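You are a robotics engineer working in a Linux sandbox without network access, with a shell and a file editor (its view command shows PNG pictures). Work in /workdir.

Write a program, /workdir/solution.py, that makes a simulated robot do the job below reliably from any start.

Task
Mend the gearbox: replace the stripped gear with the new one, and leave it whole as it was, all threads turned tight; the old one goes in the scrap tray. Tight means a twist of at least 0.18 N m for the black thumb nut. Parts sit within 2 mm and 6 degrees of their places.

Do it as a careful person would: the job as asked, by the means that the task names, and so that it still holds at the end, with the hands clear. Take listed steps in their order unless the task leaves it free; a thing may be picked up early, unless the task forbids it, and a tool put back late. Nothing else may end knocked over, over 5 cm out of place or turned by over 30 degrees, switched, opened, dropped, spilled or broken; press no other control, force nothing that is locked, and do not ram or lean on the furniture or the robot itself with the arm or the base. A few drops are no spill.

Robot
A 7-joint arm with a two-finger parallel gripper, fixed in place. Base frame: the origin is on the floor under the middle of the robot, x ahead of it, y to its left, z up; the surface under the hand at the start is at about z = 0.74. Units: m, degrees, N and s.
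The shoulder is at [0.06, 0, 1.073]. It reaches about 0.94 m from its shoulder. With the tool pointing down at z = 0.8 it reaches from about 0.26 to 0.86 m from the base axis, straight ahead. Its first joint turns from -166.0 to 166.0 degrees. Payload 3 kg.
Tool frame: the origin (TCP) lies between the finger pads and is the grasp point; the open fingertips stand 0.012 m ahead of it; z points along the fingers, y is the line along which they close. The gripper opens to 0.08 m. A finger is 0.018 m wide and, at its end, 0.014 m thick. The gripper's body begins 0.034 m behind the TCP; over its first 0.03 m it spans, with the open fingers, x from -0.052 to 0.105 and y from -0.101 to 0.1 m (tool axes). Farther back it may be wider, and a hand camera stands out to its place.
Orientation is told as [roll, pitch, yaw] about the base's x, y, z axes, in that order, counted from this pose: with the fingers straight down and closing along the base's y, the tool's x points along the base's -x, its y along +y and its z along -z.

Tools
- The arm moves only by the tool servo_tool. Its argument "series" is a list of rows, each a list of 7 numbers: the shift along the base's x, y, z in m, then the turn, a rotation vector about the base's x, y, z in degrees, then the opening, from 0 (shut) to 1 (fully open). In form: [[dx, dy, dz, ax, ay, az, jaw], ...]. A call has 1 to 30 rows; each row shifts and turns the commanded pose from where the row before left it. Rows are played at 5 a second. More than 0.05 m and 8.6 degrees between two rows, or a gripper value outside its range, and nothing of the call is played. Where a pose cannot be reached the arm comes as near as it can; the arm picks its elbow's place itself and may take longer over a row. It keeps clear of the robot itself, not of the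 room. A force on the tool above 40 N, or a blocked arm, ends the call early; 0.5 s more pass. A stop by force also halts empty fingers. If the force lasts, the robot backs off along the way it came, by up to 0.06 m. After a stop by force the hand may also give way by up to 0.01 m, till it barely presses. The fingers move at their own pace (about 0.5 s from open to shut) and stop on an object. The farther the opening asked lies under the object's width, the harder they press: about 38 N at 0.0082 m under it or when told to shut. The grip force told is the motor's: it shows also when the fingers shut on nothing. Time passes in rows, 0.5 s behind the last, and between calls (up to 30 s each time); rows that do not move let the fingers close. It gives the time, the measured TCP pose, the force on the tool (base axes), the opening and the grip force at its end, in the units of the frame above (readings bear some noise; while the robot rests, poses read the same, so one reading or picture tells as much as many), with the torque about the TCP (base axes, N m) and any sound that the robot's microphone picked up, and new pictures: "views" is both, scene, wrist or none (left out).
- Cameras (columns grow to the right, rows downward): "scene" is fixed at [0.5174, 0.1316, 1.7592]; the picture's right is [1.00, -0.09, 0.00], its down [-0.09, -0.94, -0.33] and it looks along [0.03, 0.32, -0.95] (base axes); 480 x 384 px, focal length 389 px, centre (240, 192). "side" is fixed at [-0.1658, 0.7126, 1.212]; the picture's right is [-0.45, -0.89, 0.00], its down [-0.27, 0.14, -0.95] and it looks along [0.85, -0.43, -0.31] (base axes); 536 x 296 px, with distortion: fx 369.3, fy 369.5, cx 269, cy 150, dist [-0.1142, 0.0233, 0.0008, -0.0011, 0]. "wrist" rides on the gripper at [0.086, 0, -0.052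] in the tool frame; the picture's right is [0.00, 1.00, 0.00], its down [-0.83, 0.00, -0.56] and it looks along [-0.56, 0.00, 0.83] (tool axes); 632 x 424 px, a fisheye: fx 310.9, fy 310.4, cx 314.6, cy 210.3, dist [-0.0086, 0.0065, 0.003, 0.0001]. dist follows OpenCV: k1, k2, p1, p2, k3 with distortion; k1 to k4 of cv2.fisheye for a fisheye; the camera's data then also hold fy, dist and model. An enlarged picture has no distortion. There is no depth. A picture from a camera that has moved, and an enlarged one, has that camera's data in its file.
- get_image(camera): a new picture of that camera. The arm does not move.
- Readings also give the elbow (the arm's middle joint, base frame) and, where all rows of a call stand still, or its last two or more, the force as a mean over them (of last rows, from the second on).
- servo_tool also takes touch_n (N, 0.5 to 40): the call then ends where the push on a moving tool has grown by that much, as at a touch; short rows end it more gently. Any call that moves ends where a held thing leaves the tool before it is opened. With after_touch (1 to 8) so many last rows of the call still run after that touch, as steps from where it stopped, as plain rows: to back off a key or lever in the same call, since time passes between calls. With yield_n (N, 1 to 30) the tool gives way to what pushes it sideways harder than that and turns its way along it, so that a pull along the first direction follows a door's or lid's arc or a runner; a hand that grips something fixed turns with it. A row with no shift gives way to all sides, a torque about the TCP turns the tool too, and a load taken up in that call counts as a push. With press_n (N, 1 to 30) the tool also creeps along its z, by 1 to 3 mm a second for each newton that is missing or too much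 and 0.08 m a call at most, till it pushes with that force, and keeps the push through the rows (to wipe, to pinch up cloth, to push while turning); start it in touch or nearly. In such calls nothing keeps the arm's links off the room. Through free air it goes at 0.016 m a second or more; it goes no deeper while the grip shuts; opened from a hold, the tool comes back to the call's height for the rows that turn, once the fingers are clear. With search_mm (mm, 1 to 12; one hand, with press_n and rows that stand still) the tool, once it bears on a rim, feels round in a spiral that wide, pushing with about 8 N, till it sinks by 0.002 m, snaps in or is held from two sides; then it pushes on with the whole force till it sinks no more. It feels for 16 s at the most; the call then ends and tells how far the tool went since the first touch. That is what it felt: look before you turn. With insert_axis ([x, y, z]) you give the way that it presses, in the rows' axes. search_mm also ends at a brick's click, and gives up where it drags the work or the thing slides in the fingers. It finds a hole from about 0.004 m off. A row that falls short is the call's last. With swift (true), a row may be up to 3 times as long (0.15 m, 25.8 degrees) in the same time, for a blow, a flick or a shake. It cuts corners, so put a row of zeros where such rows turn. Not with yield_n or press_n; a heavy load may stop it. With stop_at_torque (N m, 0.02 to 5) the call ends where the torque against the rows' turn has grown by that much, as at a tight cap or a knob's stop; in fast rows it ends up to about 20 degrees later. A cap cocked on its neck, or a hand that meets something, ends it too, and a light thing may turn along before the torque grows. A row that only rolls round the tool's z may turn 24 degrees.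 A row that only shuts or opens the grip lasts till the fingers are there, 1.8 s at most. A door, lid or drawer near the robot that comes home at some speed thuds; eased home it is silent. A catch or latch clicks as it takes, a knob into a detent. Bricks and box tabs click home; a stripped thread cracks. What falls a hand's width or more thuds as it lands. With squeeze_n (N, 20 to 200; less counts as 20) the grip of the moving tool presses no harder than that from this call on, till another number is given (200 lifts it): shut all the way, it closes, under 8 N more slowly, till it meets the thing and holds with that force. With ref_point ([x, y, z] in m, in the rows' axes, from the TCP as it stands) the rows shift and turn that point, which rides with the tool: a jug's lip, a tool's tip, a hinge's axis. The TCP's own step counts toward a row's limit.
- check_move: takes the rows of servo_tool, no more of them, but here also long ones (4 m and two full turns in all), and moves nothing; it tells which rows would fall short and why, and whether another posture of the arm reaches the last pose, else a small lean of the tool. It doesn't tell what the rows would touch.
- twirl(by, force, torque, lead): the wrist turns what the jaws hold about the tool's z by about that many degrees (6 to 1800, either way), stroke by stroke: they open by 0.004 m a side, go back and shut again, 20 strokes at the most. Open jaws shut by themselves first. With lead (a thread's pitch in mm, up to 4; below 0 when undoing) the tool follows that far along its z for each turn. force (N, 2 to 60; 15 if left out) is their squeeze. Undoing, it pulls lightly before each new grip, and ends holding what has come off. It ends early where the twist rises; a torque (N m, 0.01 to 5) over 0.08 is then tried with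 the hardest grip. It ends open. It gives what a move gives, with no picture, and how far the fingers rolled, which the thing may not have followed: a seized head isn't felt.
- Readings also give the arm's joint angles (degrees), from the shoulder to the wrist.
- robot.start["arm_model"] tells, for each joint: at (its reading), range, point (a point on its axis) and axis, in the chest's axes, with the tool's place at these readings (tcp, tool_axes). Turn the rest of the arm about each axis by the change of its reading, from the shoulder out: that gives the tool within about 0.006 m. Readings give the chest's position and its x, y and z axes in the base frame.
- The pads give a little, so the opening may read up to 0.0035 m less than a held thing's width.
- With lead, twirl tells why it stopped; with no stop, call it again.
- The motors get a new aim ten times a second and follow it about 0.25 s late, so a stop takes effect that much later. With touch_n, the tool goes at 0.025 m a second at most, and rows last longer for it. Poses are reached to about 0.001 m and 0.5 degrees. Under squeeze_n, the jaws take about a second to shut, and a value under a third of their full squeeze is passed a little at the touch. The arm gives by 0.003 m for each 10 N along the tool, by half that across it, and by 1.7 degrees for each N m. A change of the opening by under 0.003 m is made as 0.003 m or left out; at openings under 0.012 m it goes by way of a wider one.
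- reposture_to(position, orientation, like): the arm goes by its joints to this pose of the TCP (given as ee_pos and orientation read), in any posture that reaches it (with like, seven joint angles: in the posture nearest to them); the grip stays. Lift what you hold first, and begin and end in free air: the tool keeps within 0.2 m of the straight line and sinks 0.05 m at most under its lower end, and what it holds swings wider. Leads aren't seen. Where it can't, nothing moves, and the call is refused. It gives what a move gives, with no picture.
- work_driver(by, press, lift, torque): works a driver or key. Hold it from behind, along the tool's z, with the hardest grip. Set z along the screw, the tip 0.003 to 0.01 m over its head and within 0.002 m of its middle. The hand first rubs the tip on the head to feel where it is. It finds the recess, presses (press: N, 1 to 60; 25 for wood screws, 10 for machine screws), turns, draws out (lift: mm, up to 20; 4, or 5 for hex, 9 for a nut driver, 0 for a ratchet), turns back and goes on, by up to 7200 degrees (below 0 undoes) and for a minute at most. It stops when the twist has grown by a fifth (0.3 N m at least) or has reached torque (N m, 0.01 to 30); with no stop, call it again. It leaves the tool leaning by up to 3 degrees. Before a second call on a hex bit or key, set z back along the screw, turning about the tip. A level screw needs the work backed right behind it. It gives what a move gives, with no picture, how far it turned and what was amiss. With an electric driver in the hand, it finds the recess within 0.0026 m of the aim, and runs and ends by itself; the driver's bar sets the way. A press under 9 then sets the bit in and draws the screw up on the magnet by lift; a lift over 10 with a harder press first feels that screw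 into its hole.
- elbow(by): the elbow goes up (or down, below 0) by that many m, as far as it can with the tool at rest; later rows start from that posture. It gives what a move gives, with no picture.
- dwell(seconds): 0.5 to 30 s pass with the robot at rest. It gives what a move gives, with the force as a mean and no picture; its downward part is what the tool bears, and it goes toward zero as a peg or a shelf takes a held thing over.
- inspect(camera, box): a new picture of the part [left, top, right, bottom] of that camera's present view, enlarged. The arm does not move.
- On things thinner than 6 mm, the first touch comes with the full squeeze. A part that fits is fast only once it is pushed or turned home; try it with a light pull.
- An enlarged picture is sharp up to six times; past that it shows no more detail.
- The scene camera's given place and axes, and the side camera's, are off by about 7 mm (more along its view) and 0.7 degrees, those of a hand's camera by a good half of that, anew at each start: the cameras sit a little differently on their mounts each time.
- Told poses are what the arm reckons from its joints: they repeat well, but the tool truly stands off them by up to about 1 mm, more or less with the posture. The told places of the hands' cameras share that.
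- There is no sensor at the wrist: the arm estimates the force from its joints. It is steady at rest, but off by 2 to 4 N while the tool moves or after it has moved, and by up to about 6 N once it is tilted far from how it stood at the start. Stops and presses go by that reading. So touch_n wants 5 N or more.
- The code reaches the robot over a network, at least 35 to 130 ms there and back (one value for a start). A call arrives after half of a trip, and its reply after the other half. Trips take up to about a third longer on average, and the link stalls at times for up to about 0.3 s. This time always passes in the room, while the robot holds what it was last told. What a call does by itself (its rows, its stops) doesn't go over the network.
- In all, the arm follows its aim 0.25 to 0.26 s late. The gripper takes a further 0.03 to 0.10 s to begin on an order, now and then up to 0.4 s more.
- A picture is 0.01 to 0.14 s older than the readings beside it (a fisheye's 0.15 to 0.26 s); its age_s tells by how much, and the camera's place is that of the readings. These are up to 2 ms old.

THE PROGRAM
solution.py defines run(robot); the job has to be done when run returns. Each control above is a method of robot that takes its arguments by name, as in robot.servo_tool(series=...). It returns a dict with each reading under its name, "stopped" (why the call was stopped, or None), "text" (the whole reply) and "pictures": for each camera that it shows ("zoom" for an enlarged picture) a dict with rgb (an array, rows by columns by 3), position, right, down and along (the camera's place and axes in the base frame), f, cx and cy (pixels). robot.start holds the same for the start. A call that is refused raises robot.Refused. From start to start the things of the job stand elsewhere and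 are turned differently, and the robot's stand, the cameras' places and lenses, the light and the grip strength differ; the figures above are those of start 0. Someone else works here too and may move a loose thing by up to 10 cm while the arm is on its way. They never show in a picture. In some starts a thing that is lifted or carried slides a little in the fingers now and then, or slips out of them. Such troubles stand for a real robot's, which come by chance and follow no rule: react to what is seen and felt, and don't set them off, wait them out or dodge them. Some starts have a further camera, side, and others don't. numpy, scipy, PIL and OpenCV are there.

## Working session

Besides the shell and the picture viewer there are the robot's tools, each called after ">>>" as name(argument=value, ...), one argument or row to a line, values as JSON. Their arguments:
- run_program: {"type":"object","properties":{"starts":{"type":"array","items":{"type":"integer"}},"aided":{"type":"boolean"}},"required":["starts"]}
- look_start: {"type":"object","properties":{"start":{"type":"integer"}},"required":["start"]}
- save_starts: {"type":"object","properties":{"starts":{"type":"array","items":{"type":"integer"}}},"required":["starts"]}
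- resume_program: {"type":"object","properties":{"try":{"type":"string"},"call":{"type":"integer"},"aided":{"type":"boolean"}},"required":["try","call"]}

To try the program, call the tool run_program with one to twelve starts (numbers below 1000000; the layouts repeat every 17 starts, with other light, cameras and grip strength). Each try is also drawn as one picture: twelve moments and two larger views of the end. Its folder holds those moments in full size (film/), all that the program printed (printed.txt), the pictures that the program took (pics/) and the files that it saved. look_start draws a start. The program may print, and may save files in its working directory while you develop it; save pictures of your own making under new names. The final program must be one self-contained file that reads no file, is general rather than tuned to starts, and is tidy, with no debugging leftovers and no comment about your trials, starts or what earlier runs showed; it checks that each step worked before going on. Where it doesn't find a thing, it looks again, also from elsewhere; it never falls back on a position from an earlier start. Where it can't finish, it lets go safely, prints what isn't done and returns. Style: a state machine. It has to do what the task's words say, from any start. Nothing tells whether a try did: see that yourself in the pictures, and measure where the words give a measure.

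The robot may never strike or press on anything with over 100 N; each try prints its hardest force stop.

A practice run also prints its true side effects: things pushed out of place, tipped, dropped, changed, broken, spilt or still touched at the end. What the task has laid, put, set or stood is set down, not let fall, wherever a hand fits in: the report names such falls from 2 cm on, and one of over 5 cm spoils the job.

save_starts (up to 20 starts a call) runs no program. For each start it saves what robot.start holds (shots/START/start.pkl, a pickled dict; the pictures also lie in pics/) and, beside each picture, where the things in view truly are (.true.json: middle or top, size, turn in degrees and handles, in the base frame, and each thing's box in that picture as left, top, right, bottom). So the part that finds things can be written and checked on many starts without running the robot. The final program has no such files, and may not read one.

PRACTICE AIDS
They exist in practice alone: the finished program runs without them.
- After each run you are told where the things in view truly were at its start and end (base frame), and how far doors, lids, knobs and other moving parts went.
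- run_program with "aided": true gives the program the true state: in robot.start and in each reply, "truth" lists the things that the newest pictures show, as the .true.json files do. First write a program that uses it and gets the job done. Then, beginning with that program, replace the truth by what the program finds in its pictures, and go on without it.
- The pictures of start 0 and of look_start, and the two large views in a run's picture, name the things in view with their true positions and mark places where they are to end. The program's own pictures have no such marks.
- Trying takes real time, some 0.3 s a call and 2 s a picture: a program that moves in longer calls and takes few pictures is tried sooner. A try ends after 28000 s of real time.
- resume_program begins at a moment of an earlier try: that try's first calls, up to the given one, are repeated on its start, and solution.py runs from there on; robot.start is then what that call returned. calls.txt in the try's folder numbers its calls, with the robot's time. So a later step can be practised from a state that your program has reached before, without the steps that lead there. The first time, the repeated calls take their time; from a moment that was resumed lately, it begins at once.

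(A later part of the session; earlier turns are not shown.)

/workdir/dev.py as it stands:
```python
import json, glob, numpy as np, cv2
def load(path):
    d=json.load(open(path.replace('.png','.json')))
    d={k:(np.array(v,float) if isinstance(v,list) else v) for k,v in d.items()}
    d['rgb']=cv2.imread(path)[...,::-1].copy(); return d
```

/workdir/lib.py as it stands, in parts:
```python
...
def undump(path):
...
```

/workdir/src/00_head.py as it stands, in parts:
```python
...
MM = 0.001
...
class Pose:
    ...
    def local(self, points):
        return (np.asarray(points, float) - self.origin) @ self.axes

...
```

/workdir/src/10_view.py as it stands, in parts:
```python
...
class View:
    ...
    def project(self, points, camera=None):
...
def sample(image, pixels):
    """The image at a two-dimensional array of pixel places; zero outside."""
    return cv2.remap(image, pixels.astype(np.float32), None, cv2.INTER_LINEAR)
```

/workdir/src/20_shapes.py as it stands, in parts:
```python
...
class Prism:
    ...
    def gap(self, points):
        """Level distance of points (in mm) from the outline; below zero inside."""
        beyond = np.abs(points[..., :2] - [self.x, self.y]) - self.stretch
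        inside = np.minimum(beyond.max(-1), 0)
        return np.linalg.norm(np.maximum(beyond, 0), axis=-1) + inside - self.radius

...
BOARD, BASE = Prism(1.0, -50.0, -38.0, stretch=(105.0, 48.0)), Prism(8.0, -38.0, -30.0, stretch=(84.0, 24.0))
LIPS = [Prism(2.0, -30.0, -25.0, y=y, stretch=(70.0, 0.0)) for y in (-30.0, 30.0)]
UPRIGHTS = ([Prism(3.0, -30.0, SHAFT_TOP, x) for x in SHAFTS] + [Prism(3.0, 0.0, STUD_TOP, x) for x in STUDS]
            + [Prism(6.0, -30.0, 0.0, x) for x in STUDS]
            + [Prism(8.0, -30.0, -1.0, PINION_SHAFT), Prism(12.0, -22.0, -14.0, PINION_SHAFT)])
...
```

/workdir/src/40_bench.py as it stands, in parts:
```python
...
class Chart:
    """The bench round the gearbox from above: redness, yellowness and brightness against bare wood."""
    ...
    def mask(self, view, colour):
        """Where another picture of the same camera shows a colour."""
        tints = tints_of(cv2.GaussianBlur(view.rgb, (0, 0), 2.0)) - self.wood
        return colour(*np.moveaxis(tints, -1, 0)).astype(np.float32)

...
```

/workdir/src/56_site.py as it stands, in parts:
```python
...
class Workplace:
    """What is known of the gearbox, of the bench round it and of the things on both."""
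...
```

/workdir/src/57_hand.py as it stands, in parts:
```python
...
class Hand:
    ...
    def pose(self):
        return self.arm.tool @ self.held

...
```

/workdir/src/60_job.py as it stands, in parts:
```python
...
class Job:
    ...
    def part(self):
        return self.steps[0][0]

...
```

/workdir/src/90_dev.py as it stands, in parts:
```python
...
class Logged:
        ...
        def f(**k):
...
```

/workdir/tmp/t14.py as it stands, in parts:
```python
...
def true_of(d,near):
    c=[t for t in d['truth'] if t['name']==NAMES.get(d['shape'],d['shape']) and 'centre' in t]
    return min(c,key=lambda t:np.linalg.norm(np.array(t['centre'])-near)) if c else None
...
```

```bash
cd /workdir && python3 st.py 21; grep -n -E "examine|found|SETBACK|plan|injected" runs/021_start174/log.txt | cut -c1-220 | head -50
```

```text
1 t817 held 144s 2.9m minq 0.65 l:stripped 0.68 l:stripped gaps [0.2, 0.0, -0.4, 0.6, 0.2] | SLIP spacer +4s 0.05m z0.803; SLIP spacer +11s 0.24m z0.843
2 t1078 held 175s 3.1m minq 0.62 l:stripped 0.64 l:stripped gaps [0.5, 0.4, 0.4, -0.1, 0.4, -0.6] | SLIP top plate +9s 0.21m z0.819; SLIP double ge +5s 0.07m z0.860; SLIP double ge +8s 0.14m z0.850; SLIP stripped  +6s 0.14m z0.824
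5 t934 held 156s 3.0m minq 0.65 h:top plat 0.67 l:stripped gaps [-0.1, -0.3, -0.2, -0.2, -0.1, -0.1] | SLIP double ge +3s 0.04m z0.830; SLIP double ge +8s 0.10m z0.857; SLIP spacer +5s 0.05m z0.804
8 t962 held 158s 2.7m minq 0.69 l:stripped 0.74 h:top plat gaps [0.2, 0.1, 0.1, -0.0, 0.6, 0.3] | SLIP left thum +6s 0.06m z0.848; SLIP left thum +8s 0.10m z0.828; SLIP right thu +6s 0.06m z0.858
174 t1629 held 17s 0.2m minq 0.87 l:right th 0.88 l:left thu gaps [] | SLIP right thu +6s 0.05m z0.861 thud; FORCE@109; !the arm was stopped in row 4: the force on the too; !the fingers met something over the right thumb nut; FORCE@150; !the arm was stopped in row 2: the force on the too; !the tool did not get where it was sent; FORCE@186; !the arm was stopped in row 3: the force on the too; FORCE@205; !the arm was stopped in row 5: the force on the too; FORCE@223; FORCE@261; FORCE@279; FORCE@297; FORCE@315; FORCE@352; FORCE@370; FORCE@389; FORCE@409; FORCE@426; FORCE@462
177 t1343 held 105s 2.0m minq 0.65 l:stripped 0.68 l:stripped gaps [0.2] | SLIP right thu +6s 0.08m z0.848; SLIP spacer +8s 0.24m z0.846; SLIP spacer +7s 0.12m z0.847; !the fingers met something over the spacer; short@445; !the arm fell short of its aim; short@451; short@454; short@457; short@460; short@463; short@466; short@467
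7:REFUSED reposture_to {'position': [0.1194837121738114, 0.47256730491550086, 1.038717887783065], 'orientation': [-0.00433261986291195, -0.0020187229379313894, 132.84841784532892], 'like': [82.8543906755779, -10.0, 0.0, 
9:REFUSED reposture_to {'position': [0.1194837121738114, 0.47256730491550086, 1.038717887783065], 'orientation': [-0.00433261986291195, -0.0020187229379313894, 132.84841784532892], 'like': [82.8543906755779, -10.0, 0.0, 
72:   # plan [-0.16   -0.1    -0.0355] roll -35.001 lean 0.0 span 0.025 over 0.0 crowd 0.073 cost 0.303
117:   # plan [ 0.16   -0.1    -0.0355] roll -110.003 lean 0.0 span 0.025 over 0.0 crowd 0.0 cost 0.247
118:89 servo {'n': 3} 224.9 [0.2493, 0.7177, 0.8605] [0.1, 0.2, -123.5] F [0.54, 0.42, 0.15] Mz 0.04 w 0.0 29.2 j 58 23 -150 e1.21 heard: thud, thud | stopped in row 1: the held thing left the tool (injected)
119:   # SETBACK the arm was stopped in row 1: the held thing left the tool (injected)
140:   # examine right thumb nut [ 0.0872 -0.0224 -0.05  ] [ 0.0696 -0.0183 -0.0382] tilt 67.244 0.582
141:   @ dump 5 examine
142:   # found right thumb nut lying astray
146:   # plan [ 0.0677 -0.0182 -0.0286] roll 79.916 lean 3.0 span 0.025 over 0.0 crowd 250.526 cost 260.057
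151:   # SETBACK the arm was stopped in row 4: the force on the tool passed its limit at 51 N (the readings are from after the stop); the commanded pose is now the measured one
171:   # examine right thumb nut [ 0.076  -0.0187 -0.05  ] [ 0.0547 -0.0237 -0.0222] tilt 88.686 0.605
172:   @ dump 7 examine
173:   # found right thumb nut lying astray
177:   # plan [ 0.0555 -0.0308 -0.0152] roll -20.179 lean 39.0 span 0.025 over 0.0 crowd 122.756 cost 142.803
184:   # SETBACK the fingers met something over the right thumb nut
204:   # examine right thumb nut [ 0.0546 -0.0167 -0.05  ] [ 0.0646 -0.0229 -0.034 ] tilt 74.779 0.475
205:   @ dump 9 examine
206:   # found right thumb nut lying astray
209:   # plan [ 0.0644 -0.0219 -0.0246] roll -22.38 lean 3.0 span 0.025 over 0.0 crowd 192.08 cost 220.389
214:   # SETBACK the arm was stopped in row 2: the force on the tool passed its limit at 58 N (the readings are from after the stop); the commanded pose is now the measured one
233:   # examine right thumb nut [ 0.0657 -0.0295 -0.05  ] [ 0.0696 -0.0169 -0.0394] tilt 95.226 0.475
234:   @ dump 11 examine
235:   # found right thumb nut lying astray
238:   # plan [ 0.076  -0.0176 -0.0319] roll -97.246 lean 33.0 span 0.025 over 0.0 crowd 248.992 cost 267.012
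242:   # SETBACK the tool did not get where it was sent
262:   # examine right thumb nut [ 0.0627 -0.0161 -0.05  ] [ 0.0833  0.0024 -0.0392] tilt 34.01 0.507
263:   @ dump 13 examine
264:   # found right thumb nut lying astray
268:   # plan [ 0.0845  0.0018 -0.029 ] roll -80.095 lean 3.0 span 0.025 over 0.0 crowd 210.693 cost 219.764
272:   # SETBACK the arm was stopped in row 3: the force on the tool passed its limit at 53 N (the readings are from after the stop); the commanded pose is now the measured one
291:   # examine right thumb nut [ 0.0799  0.0043 -0.05  ] [ 0.0704  0.0191 -0.0364] tilt 71.091 0.608
292:   @ dump 15 examine
293:   # found right thumb nut lying astray
297:   # plan [ 0.0685  0.0191 -0.0269] roll 75.164 lean 3.0 span 0.025 over 0.0 crowd 243.629 cost 253.817
302:   # SETBACK the arm was stopped in row 5: the force on the tool passed its limit at 49 N (the readings are from after the stop); the commanded pose is now the measured one
322:   # examine right thumb nut [ 0.077   0.0194 -0.05  ] [ 0.0677  0.0185 -0.0381] tilt 107.267 0.506
323:   @ dump 17 examine
324:   # found right thumb nut lying astray
327:   # plan [ 0.0696  0.0191 -0.0296] roll -125.12 lean 3.0 span 0.025 over 0.0 crowd 251.966 cost 283.509
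331:   # SETBACK the arm was stopped in row 4: the force on the tool passed its limit at 53 N (the readings are from after the stop); the commanded pose is now the measured one
350:   # examine right thumb nut [ 0.0614  0.0166 -0.05  ] [ 0.0717  0.0205 -0.0386] tilt 74.622 0.471
351:   @ dump 19 examine
352:   # found right thumb nut lying astray
356:   # plan [ 0.0707  0.0195 -0.0382] roll 25.059 lean 3.0 span 0.025 over 0.0 crowd 139.373 cost 143.962
363:   # SETBACK the fingers met something over the right thumb nut
382:   # examine right thumb nut [ 0.0766  0.0252 -0.05  ] [ 0.0702  0.0188 -0.0352] tilt 84.278 0.516
383:   @ dump 21 examine
384:   # found right thumb nut lying astray
387:   # plan [ 0.0672  0.0178 -0.0325] roll -124.803 lean 33.0 span 0.025 over 0.0 crowd 237.472 cost 252.076
```

View /workdir/runs/021_start174/film.png

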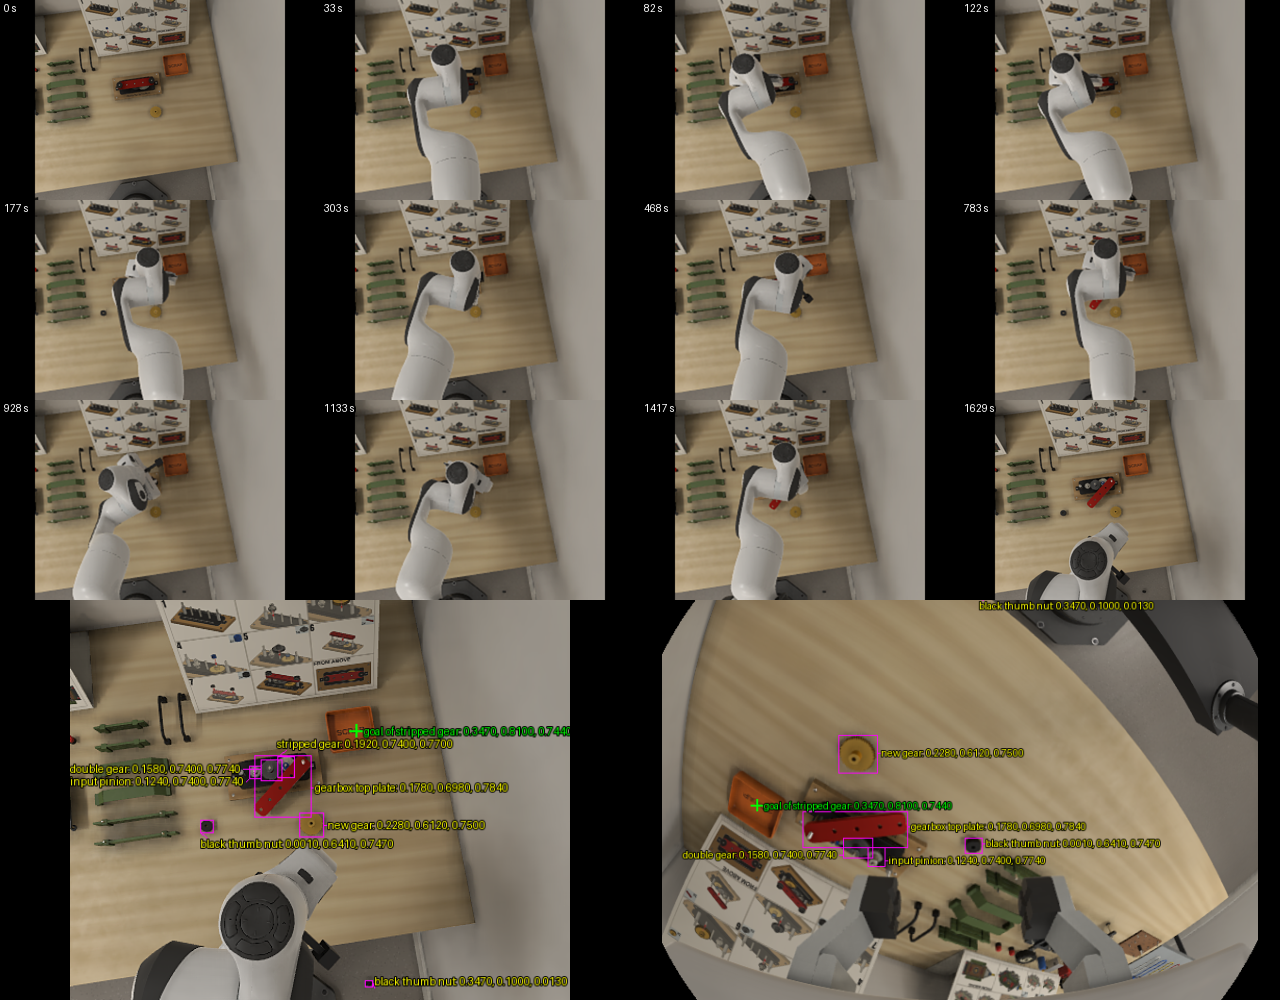

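```bash
cd /workdir && cat lib.py; cat tmp/t14.py | head -30; grep -n -E "examine|found|SETBACK|plan|injected|gap" runs/021_start177/log.txt | cut -c1-200 | sed -n 12,70p
```

```text
import glob as _g
for _f in sorted(_g.glob('/workdir/src/*.py')): exec(compile(open(_f).read(),_f,'exec'))
from dev import load
def overlay(view,shape,pose,screens=(),teeth=True,img=None,col=(0,255,0),camera=None,k=1):
    im=cv2.resize(view.rgb[...,::-1],None,fx=k,fy=k,interpolation=cv2.INTER_CUBIC) if img is None else img
    s=pose(shape.outline(pose,(camera or view.camera).origin,screens))
    for p in view.project(s.mean(1),camera):
        p=(p+.5)*k-.5
        if np.all(np.abs(p)<5000): cv2.circle(im,(int(p[0]*16),int(p[1]*16)),12,col,-1,cv2.LINE_AA,4)
    return im
import pickle
def undump(path):
    d=pickle.load(open(path,'rb'))
    def un(x):
        if isinstance(x,tuple) and x and isinstance(x[0],str):
            if x[0]=='Pose': return Pose(x[1],x[2])
            if x[0]=='Prism': return Prism(*x[1:])
            if x[0]=='Fit': return Fit(un(x[1]),x[2])
            if x[0]=='View':
                v=View.__new__(View); v.lens=x[1]; v.rgb=cv2.imdecode(x[2],1); v.camera=v.told=un(x[3]); v.smoothed={}; return v
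            if x[0]=='Chart':
                c=Chart(un(x[1])); c.tints=x[2].astype(np.float32); c.seen=x[3]; return c
        if isinstance(x,list): return [un(y) for y in x]
        return x
    return {k:un(v) for k,v in d.items()}
SHAPES={'left thumb nut':NUT,'right thumb nut':NUT,'top plate':PLATE,'double gear':DOUBLE,'spacer':SPACER,'stripped gear':GEAR,'new gear':GEAR,'scrap tray':TRAY}
def show(paths,out='/workdir/tmp/m.png',cols=3,size=420,gain=1.5,over=True):
    from mont import mont
    ims=[]
    for p in paths:
        d=undump(p); v=d['view']; k=size/v.rgb.shape[0]
        im=np.clip(cv2.resize(v.rgb[...,::-1],None,fx=k,fy=k,interpolation=cv2.INTER_AREA)*gain,0,255).astype(np.uint8)
        if over: im=overlay(v,SHAPES[d['shape']],d['fit'].pose,d['screens'],img=im,k=k)
        im=im[::-1,::-1].copy()
        cv2.putText(im,'%s %.2f'%('/'.join(p.split('/')[-2:]).replace('.pkl',''),d['fit'].quality),(3,14),0,0.42,(0,255,255),1)
        ims.append(im)
    mont(ims,out,cols)
import sys; sys.path.insert(0,'/workdir')
from lib import *
import glob
NAMES={'left thumb nut':'black thumb nut','right thumb nut':'black thumb nut','top plate':'gearbox top plate','spacer':'shaft collar'}
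def true_of(d,near):
    c=[t for t in d['truth'] if t['name']==NAMES.get(d['shape'],d['shape']) and 'centre' in t]
    return min(c,key=lambda t:np.linalg.norm(np.array(t['centre'])-near)) if c else None
if __name__=='__main__':
  for p in sorted(glob.glob('/workdir/runs/%03d_*/d*_hand.pkl'%int(sys.argv[1]))):
    d=undump(p); sh=SHAPES[d['shape']]; f=d['fit']; c=f.pose([0,0,sh.height/2]); t=true_of(d,c); tool=d['tool']
    if sh not in (DOUBLE,SPACER): continue
    e=(c-t['centre'])@tool.axes/MM if t else None
    h=tool.inverse()@f.pose; g=tool.inverse()@d['guess']
    print(p[-21:-9],d['shape'][:8].ljust(8),'err',np.round(e,1) if t else None,'held',np.round(h.origin/MM,1),'guess',np.round(g.origin/MM,1),'tilt',round(np.degrees(h.axes[0,2]),1),t and t['tilt'],'q %.2f'%f.quality)
157:   # plan [-0.0197 -0.14   -0.0358] roll -88.394 lean 0.0 span 0.034 over 0.0 crowd 1.5 cost 1.58
160:   # park gap -0.237 True
178:   # plan [-0.0095 -0.2199 -0.0209] roll -95.067 lean 0.0 span 0.015 over 0.0 crowd 0.0 cost 0.097
181:   # park gap -0.118 True
199:   # plan [ 0.21   -0.02   -0.0365] roll -170.0 lean 0.0 span 0.013 over 0.0 crowd 0.0 cost 0.187
202:   # park gap -0.4 True
221:   # plan [ 0.1872  0.0676 -0.024 ] roll -169.997 lean 0.0 span 0.015 over 0.0 crowd 0.9 cost 1.097
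226:   # plan [ 0.1849  0.0647 -0.024 ] roll -169.997 lean 0.0 span 0.015 over 0.0 crowd 0.9 cost 1.098
229:   # tray gap 0.3
240:   # plan [ 0.1299 -0.1179 -0.028 ] roll -110.0 lean 0.0 span 0.015 over 0.0 crowd 0.0 cost 0.02
245:   # plan [ 0.1306 -0.1174 -0.028 ] roll -110.0 lean 0.0 span 0.015 over 0.0 crowd 0.0 cost 0.02
262:   # fit gap 0.185 [ 0.1 -0.2 -1.2]
274:   # plan [ 0.2099 -0.0201 -0.0365] roll -35.0 lean 0.0 span 0.013 over 0.0 crowd 0.675 cost 0.893
279:   # plan [ 0.2097 -0.0203 -0.0365] roll -35.0 lean 0.0 span 0.013 over 0.0 crowd 0.675 cost 0.893
289:178 servo {'n': 15} 442.3 [0.0698, 0.6175, 0.8458] [0.1, 0.1, 163.9] F [0.3, 0.55, -0.48] Mz 0.01 w 0.0 25.8 j 85 3 -72 e1.31 stopped in row 1: the held thing left the tool (injected)
290:   # SETBACK the arm was stopped in row 1: the held thing left the tool (injected)
310:   # examine spacer [ 0.0172 -0.0948 -0.05  ] [ 0.0162 -0.0947 -0.0453] tilt 1.279 0.956
311:   @ dump 17 examine
312:   # found spacer on the bench
316:   # plan [ 0.0162 -0.0947 -0.0365] roll -5.0 lean 0.0 span 0.013 over 0.0 crowd 0.0 cost 0.261
321:   # plan [ 0.0162 -0.0946 -0.0365] roll -5.0 lean 0.0 span 0.013 over 0.0 crowd 0.0 cost 0.261
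331:202 servo {'n': 8} 519.6 [0.0866, 0.6549, 0.8466] [-0.1, 0.3, 148.7] F [1.58, 1.72, -0.98] Mz 0.1 w 0.0 25.7 j 84 3 -58 e1.28 stopped in row 1: the held thing left the tool (injected)
332:   # SETBACK the arm was stopped in row 1: the held thing left the tool (injected)
352:   # examine spacer [ 0.0626 -0.0583 -0.05  ] [ 0.0618 -0.0589 -0.0427] tilt 88.88 0.921
353:   @ dump 20 examine
354:   # found spacer lying astray
358:   # plan [ 0.061  -0.063  -0.0346] roll 4.868 lean 27.0 span 0.014 over 0.0 crowd 39.419 cost 55.921
363:   # SETBACK the fingers met something over the spacer
382:   # examine spacer [ 0.0626 -0.0583 -0.05  ] [ 0.0615 -0.0591 -0.0431] tilt 90.7 0.921
383:   @ dump 22 examine
384:   # found spacer lying astray
387:   # plan [ 0.0608 -0.0631 -0.0351] roll 4.088 lean 27.0 span 0.014 over 0.0 crowd 41.129 cost 57.629
393:   # SETBACK the fingers met something over the spacer
413:   # examine spacer [ 0.0626 -0.0583 -0.05  ] [ 0.0615 -0.0589 -0.0432] tilt 88.776 0.918
414:   @ dump 24 examine
415:   # found spacer lying astray
418:   # plan [ 0.0608 -0.0629 -0.0352] roll 4.648 lean 27.0 span 0.014 over 0.0 crowd 41.496 cost 57.998
423:   # SETBACK the fingers met something over the spacer
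443:   # examine spacer [ 0.0626 -0.0583 -0.05  ] [ 0.0615 -0.0589 -0.0434] tilt 90.886 0.923
444:   @ dump 26 examine
445:   # found spacer lying astray
448:   # plan [ 0.0608 -0.063  -0.0353] roll 4.262 lean 27.0 span 0.014 over 0.0 crowd 42.198 cost 58.699
454:   # SETBACK the fingers met something over the spacer
474:   # examine spacer [ 0.0626 -0.0583 -0.05  ] [ 0.0615 -0.0591 -0.0427] tilt 88.731 0.911
475:   @ dump 28 examine
476:   # found spacer lying astray
479:   # plan [ 0.0607 -0.0631 -0.0347] roll 4.751 lean 27.0 span 0.014 over 0.0 crowd 39.623 cost 56.125
484:   # SETBACK the fingers met something over the spacer
504:   # examine spacer [ 0.0626 -0.0583 -0.05  ] [ 0.0615 -0.059  -0.0431] tilt 90.96 0.915
505:   @ dump 30 examine
506:   # found spacer lying astray
509:   # plan [ 0.0608 -0.063  -0.0351] roll 4.589 lean 27.0 span 0.014 over 0.0 crowd 41.215 cost 57.716
514:   # SETBACK the fingers met something over the spacer
534:   # examine spacer [ 0.0626 -0.0583 -0.05  ] [ 0.0616 -0.0589 -0.0428] tilt 91.078 0.917
535:   @ dump 32 examine
536:   # found spacer lying astray
539:   # plan [ 0.0609 -0.0629 -0.0348] roll 4.645 lean 27.0 span 0.014 over 0.0 crowd 40.073 cost 56.575
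544:   # SETBACK the fingers met something over the spacer
564:   # examine spacer [ 0.0616 -0.0583 -0.05  ] [ 0.0616 -0.059  -0.0431] tilt 91.136 0.926
```

```bash
cd /workdir && cat > tmp/t31.py <<'E'
import sys; sys.path.insert(0,'/workdir'); sys.path.insert(0,'/workdir/tmp')
from t14 import *
parts={p.name:p for p in Workplace().things}
for run in sys.argv[1:]:
  for p in sorted(glob.glob('/workdir/runs/%03d_*/d*_examine.pkl'%int(run))):
    d=undump(p); part=parts[d['shape']]; f=d['fit']; c=f.pose(part.centre); t=true_of(d,c) if d['truth'] else None
    ch=Chart.__new__(Chart); ch.wood=d['wood']
    masks=[ch.mask(v,part.colour) for v in d['views']]
    col=[float(sample(m,v.project(f.pose(part.core))[None]).mean()) for m,v in zip(masks,d['views'])]
    loc=d['box'].local(f.pose(part.hull))/MM
    inside=np.any([(b.gap(loc)<-1)&(b.low+1<loc[:,2])&(loc[:,2]<b.high-1) for b in [BOARD,BASE,*LIPS,*UPRIGHTS]],0).mean()
    print(p.split('/')[-2][4:],p[-16:-12],d['shape'][:10].ljust(10),'q %.2f'%f.quality,'err',np.round((c-t['centre'])/MM,1) if t else None,'tilt',round(f.pose.tilt),t and t.get('tilt'),'at',np.round(d['box'].local(c)/MM),'col',np.round(col,2),'in %.2f'%inside)
E
python3 tmp/t31.py 18 21; sed -n 355,366p runs/021_start177/log.txt | cut -c1-220; grep -n -B12 -A3 "^445 " runs/021_start177/log.txt | cut -c1-330
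```

```text
start3 d017 spacer     q 0.95 err [-0.4 -1.5  0.1] tilt 2 0 at [30. -0. -6.] col [0.61 0.75 0.75] in 0.00
start3 d020 double gea q 0.76 err [ 0.5 -1.   0.6] tilt 1 0 at [ -88. -238.  -35.] col [1. 1. 1.] in 0.00
start1 d015 spacer     q 0.97 err [-0.  -0.5  0.6] tilt 1 0 at [ -19. -200.  -45.] col [1. 1. 1.] in 0.00
start1 d019 spacer     q 0.91 err [ 0.  -0.9  0.4] tilt 0 0 at [30.  0. -5.] col [0.7  0.83 0.75] in 0.00
start174 d005 right thum q 0.58 err [230.6  80.8   4.8] tilt 67 0 at [ 70. -18. -38.] col [0.75 1.   1.  ] in 0.73
start174 d007 right thum q 0.60 err [215.7  75.4  20.8] tilt 89 0 at [ 55. -24. -22.] col [1.   0.92 0.04] in 0.16
start174 d009 right thum q 0.48 err [225.6  76.2   9. ] tilt 75 0 at [ 65. -23. -34.] col [1. 1. 0.] in 0.55
start174 d011 right thum q 0.47 err [230.7  82.2   3.6] tilt 95 0 at [ 70. -17. -39.] col [1.   0.83 0.67] in 0.66
start174 d013 right thum q 0.51 err [244.4 101.5   3.8] tilt 34 0 at [ 83.   2. -39.] col [0.   0.96 0.83] in 0.75
start174 d015 right thum q 0.61 err [231.5 118.2   6.6] tilt 71 0 at [ 70.  19. -36.] col [0.75 1.   1.  ] in 0.61
start174 d017 right thum q 0.51 err [228.8 117.7   4.9] tilt 107 0 at [ 68.  19. -38.] col [1.   1.   0.93] in 0.61
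start174 d019 right thum q 0.47 err [232.8 119.6   4.4] tilt 75 0 at [ 72.  21. -39.] col [1.   0.63 1.  ] in 0.66
start174 d021 right thum q 0.52 err [231.2 117.9   7.8] tilt 84 0 at [ 70.  19. -35.] col [1. 1. 1.] in 0.50
start174 d023 right thum q 0.53 err [231.1 119.    4.2] tilt 71 0 at [ 70.  20. -39.] col [1. 1. 1.] in 0.71
start174 d025 right thum q 0.50 err [228.9 117.4   5.7] tilt 108 0 at [ 68.  18. -37.] col [1. 1. 1.] in 0.57
start174 d027 right thum q 0.58 err [231.6 118.1  10.6] tilt 98 0 at [ 71.  19. -32.] col [1.   0.71 1.  ] in 0.39
start174 d029 right thum q 0.45 err [232.2 119.5   4.2] tilt 70 0 at [ 71.  20. -39.] col [1.   0.67 1.  ] in 0.73
start174 d031 right thum q 0.53 err [229.7 117.6   8.8] tilt 106 0 at [ 69.  19. -34.] col [1. 1. 1.] in 0.46
start174 d033 right thum q 0.48 err [232.8 118.2   4.7] tilt 73 0 at [ 72.  19. -38.] col [1. 1. 1.] in 0.70
start174 d035 right thum q 0.49 err [231.5 118.3   7.7] tilt 72 0 at [ 70.  19. -35.] col [1. 1. 1.] in 0.59
start174 d037 right thum q 0.55 err [230.8 117.9   5.8] tilt 72 0 at [ 70.  19. -37.] col [1. 1. 1.] in 0.68
start174 d039 right thum q 0.49 err [228.8 117.6   5.4] tilt 108 0 at [ 68.  18. -38.] col [1. 1. 1.] in 0.62
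start174 d041 right thum q 0.47 err [232.9 119.3   4.2] tilt 73 0 at [ 72.  20. -39.] col [1.   0.58 1.  ] in 0.70
start174 d043 right thum q 0.50 err [228.9 116.9   5.7] tilt 108 0 at [ 68.  18. -37.] col [1. 1. 1.] in 0.61
start177 d005 right thum q 0.95 err [-0.6 -0.4  0.3] tilt 1 0 at [149. -34. -43.] col [1. 1. 1.] in 0.00
start177 d017 spacer     q 0.96 err [-0.4 -0.3  0.7] tilt 1 0 at [ 16. -95. -45.] col [1. 1. 1.] in 0.00
start177 d020 spacer     q 0.92 err [-1.  -0.4  0.3] tilt 89 90 at [ 62. -59. -43.] col [1. 1. 1.] in 0.00
start177 d022 spacer     q 0.92 err [-1.3 -0.6 -0.1] tilt 91 90 at [ 62. -59. -43.] col [1. 1. 1.] in 0.00
start177 d024 spacer     q 0.92 err [-1.2 -0.4 -0.2] tilt 89 90 at [ 62. -59. -43.] col [1. 1. 1.] in 0.00
start177 d026 spacer     q 0.92 err [-1.2 -0.4 -0.4] tilt 91 90 at [ 62. -59. -43.] col [1. 1. 1.] in 0.00
start177 d028 spacer     q 0.91 err [-1.3 -0.6  0.3] tilt 89 90 at [ 61. -59. -43.] col [1. 1. 1.] in 0.00
start177 d030 spacer     q 0.92 err [-1.2 -0.4 -0.1] tilt 91 90 at [ 62. -59. -43.] col [1. 1. 1.] in 0.00
start177 d032 spacer     q 0.92 err [-1.1 -0.3  0.2] tilt 91 90 at [ 62. -59. -43.] col [1. 1. 1.] in 0.00
start177 d034 spacer     q 0.93 err [-1.2 -0.4 -0.1] tilt 91 90 at [ 62. -59. -43.] col [1. 1. 1.] in 0.00
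start177 d036 spacer     q 0.92 err [-1.3 -0.4  0.1] tilt 89 90 at [ 61. -59. -43.] col [1. 1. 1.] in 0.00
start177 d038 spacer     q 0.93 err [-1.4 -0.5  0. ] tilt 91 90 at [ 61. -59. -43.] col [1. 1. 1.] in 0.00
start177 d040 spacer     q 0.92 err [-1.1 -0.5 -0.3] tilt 89 90 at [ 62. -59. -43.] col [1. 1. 1.] in 0.00
start177 d042 spacer     q 0.92 err [-1.4 -0.5 -0.3] tilt 89 90 at [ 61. -59. -43.] col [1. 1. 1.] in 0.00
start2 d006 top plate  q 0.92 err [-0.3  0.2 -0.3] tilt 4 0 at [ -74. -162.  -46.] col [1. 1. 1.] in 0.00
start2 d009 double gea q 0.68 err [ 0.2 -0.2  0.8] tilt 1 0 at [ -5.   0. -15.] col [0.84 0.89 0.97] in 0.00
start2 d012 double gea q 0.77 err [-0.5  0.3 -1.1] tilt 132 132 at [-21. -64. -35.] col [1.   0.42 0.65] in 0.00
start2 d014 double gea q 0.79 err [-0.9 -0.5  0.3] tilt 132 132 at [ 159. -170.  -34.] col [0.5  0.59 0.71] in 0.00
start2 d016 double gea q 0.68 err [ 0.4 -0.9  0.3] tilt 2 0 at [ 143. -169.  -35.] col [1. 1. 1.] in 0.00
start2 d020 stripped g q 0.68 err [ 0.8  0.5 -0.3] tilt 3 0 at [ -3.  98. -40.] col [1. 1. 1.] in 0.00
start5 d007 double gea q 0.76 err [0.6 0.1 1.1] tilt 3 0 at [ -5.  -0. -15.] col [0.92 0.92 0.92] in 0.00
start5 d010 double gea q 0.77 err [ 0.5 -0.2  1.3] tilt 2 0 at [  29. -117.  -35.] col [1. 1. 1.] in 0.00
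start5 d012 double gea q 0.79 err [ 0.3 -0.3  0.8] tilt 1 0 at [ 150. -210.  -36.] col [1. 1. 1.] in 0.00
start5 d022 spacer     q 0.90 err [-0.1 -0.5  1.1] tilt 2 0 at [ 121. -146.  -45.] col [1. 1. 1.] in 0.00
start8 d004 left thumb q 0.81 err [-0.7  0.3  0.2] tilt 127 126 at [-131.   -7.  -36.] col [1. 1. 1.] in 0.00
start8 d006 left thumb q 0.98 err [-0.2 -0.3  0.2] tilt 0 0 at [-112.  -69.  -43.] col [1. 1. 1.] in 0.00
start8 d009 right thum q 0.91 err [-0.7  0.3  0.6] tilt 90 90 at [-12. -59. -37.] col [1.   1.   0.83] in 0.00
start8 d011 right thum q 0.99 err [0.2 0.1 0.2] tilt 0 0 at [  25. -141.  -43.] col [1. 1. 1.] in 0.00
   # STATE choose spacer
217 elbow {'by': 0.15} 573.2 [0.1249, 0.6313, 0.8421] [0.1, -0.3, -105.9] F [-0.4, 1.0, -2.2] Mz 0.03 w 0.08 0.0 j 59 25 -155 e1.28 out of reach, approached as far as the arm can: row 1
   # STATE pick_up spacer
   # plan [ 0.061  -0.063  -0.0346] roll 4.868 lean 27.0 span 0.014 over 0.0 crowd 39.419 cost 55.921
218 servo {'n': 30} 581.7 [0.1237, 0.626, 0.7928] [0.3, -27.1, 79.3] F [1.62, -0.66, 0.39] Mz 0.33 w 0.0254 0.1 j 91 0 -28 e1.27 
219 servo {'n': 1} 582.5 [0.1237, 0.6261, 0.7929] [0.3, -27.1, 79.3] F [1.55, -0.58, 0.56] Mz 0.32 w 0.0254 0.1 j 91 0 -28 e1.27 
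220 servo {'n': 3} 583.8 [0.1238, 0.6262, 0.7798] [0.3, -27.1, 79.3] F [1.3, 0.4, -1.0] Mz 0.29 w 0.0254 0.1 j 89 1 -28 e1.26 
221 servo {'touch_n': 8.0, 'n': 10} 586.3 [0.1235, 0.627, 0.7611] [0.4, -27.1, 79.3] F [0.5, -0.1, -0.4] Mz 0.3 w 0.0254 0.0 j 87 3 -28 e1.25 stopped in row 10: TOUCH
   # SETBACK the fingers met something over the spacer
   # STATE recover spacer
222 servo {'n': 3} 587.5 [0.1235, 0.6271, 0.7611] [0.3, -27.1, 79.3] F [0.37, -0.15, -0.97] Mz 0.28 w 0.0254 0.0 j 87 3 -28 e1.25 
223 servo {'n': 1} 588.5 [0.1232, 0.6265, 0.7612] [0.3, -27.2, 79.3] F [1.04, -0.82, -0.79] Mz 0.36 w 0.0331 0.1 j 87 3 -28 e1.25 
703-   # plan [ 0.1358 -0.1351 -0.0341] roll -154.72 lean 42.0 span 0.014 over 0.0 crowd 1.5 cost 35.74
704-438 servo {'n': 30} 1309.6 [0.1972, 0.5548, 0.7911] [0.1, 42.0, -129.3] F [2.68, -0.15, -2.68] Mz 0.42 w 0.0129 33.1 j 130 -52 -110 e1.22 
705-439 servo {'n': 1} 1310.4 [0.1972, 0.5548, 0.7912] [0.1, 42.0, -129.3] F [3.54, -0.47, -2.69] Mz 0.44 w 0.0129 32.6 j 130 -52 -110 e1.22 
706-440 servo {'touch_n': 6.0, 'n': 18} 1314.5 [0.1973, 0.5555, 0.7542] [0.1, 42.0, -129.3] F [3.7, 0.7, -2.3] Mz 0.39 w 0.0129 32.8 j 128 -49 -108 e1.18 stopped in row 18: TOUCH
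707-   # park gap -1.74 True
708-   # DROP
709-441 servo {'n': 1} 1315.4 [0.1973, 0.5555, 0.7542] [0.1, 42.0, -129.3] F [3.42, 0.77, -2.34] Mz 0.39 w 0.0257 0.0 j 128 -49 -108 e1.18 
710-442 servo {'n': 4} 1316.8 [0.1973, 0.5546, 0.789] [0.1, 42.0, -129.3] F [2.0, 0.7, -4.6] Mz 0.17 w 0.0257 0.0 j 130 -52 -110 e1.21 
711-   # STATE choose spacer
712-443 elbow {'by': 0.15} 1318.5 [0.1978, 0.555, 0.7894] [0.0, 41.9, -129.2] F [2.9, 1.1, -5.4] Mz 0.23 w 0.0257 0.1 j 111 -24 -160 e1.25 out of reach, approached as far as the arm can: row 1
713-   # STATE search spacer
714-444 servo {'n': 4} 1320.0 [0.197, 0.5546, 0.88] [0.0, 41.8, -129.1] F [1.8, -1.0, -1.9] Mz 0.26 w 0.0257 0.0 j 124 -37 -168 e1.31 
715:445 servo {'n': 27} 1321.9 [0.1964, 0.5549, 0.8877] [0.0, 41.9, -130.1] F [4.3, 0.6, -4.9] Mz 0.35 w 0.08 0.0 j 128 -40 -168 e1.31 out of reach, approached as far as the arm can: row 2 (row 2: the arm would meet the robot's body; short by 0.006 m and 5.0 degrees)
716-   # SETBACK the arm fell short of its aim
717-   # STATE recover spacer
718-446 servo {'n': 3} 1323.0 [0.1964, 0.5549, 0.8877] [0.0, 41.9, -130.1] F [4.38, 0.63, -4.98] Mz 0.35 w 0.08 0.0 j 128 -40 -168 e1.31 
```

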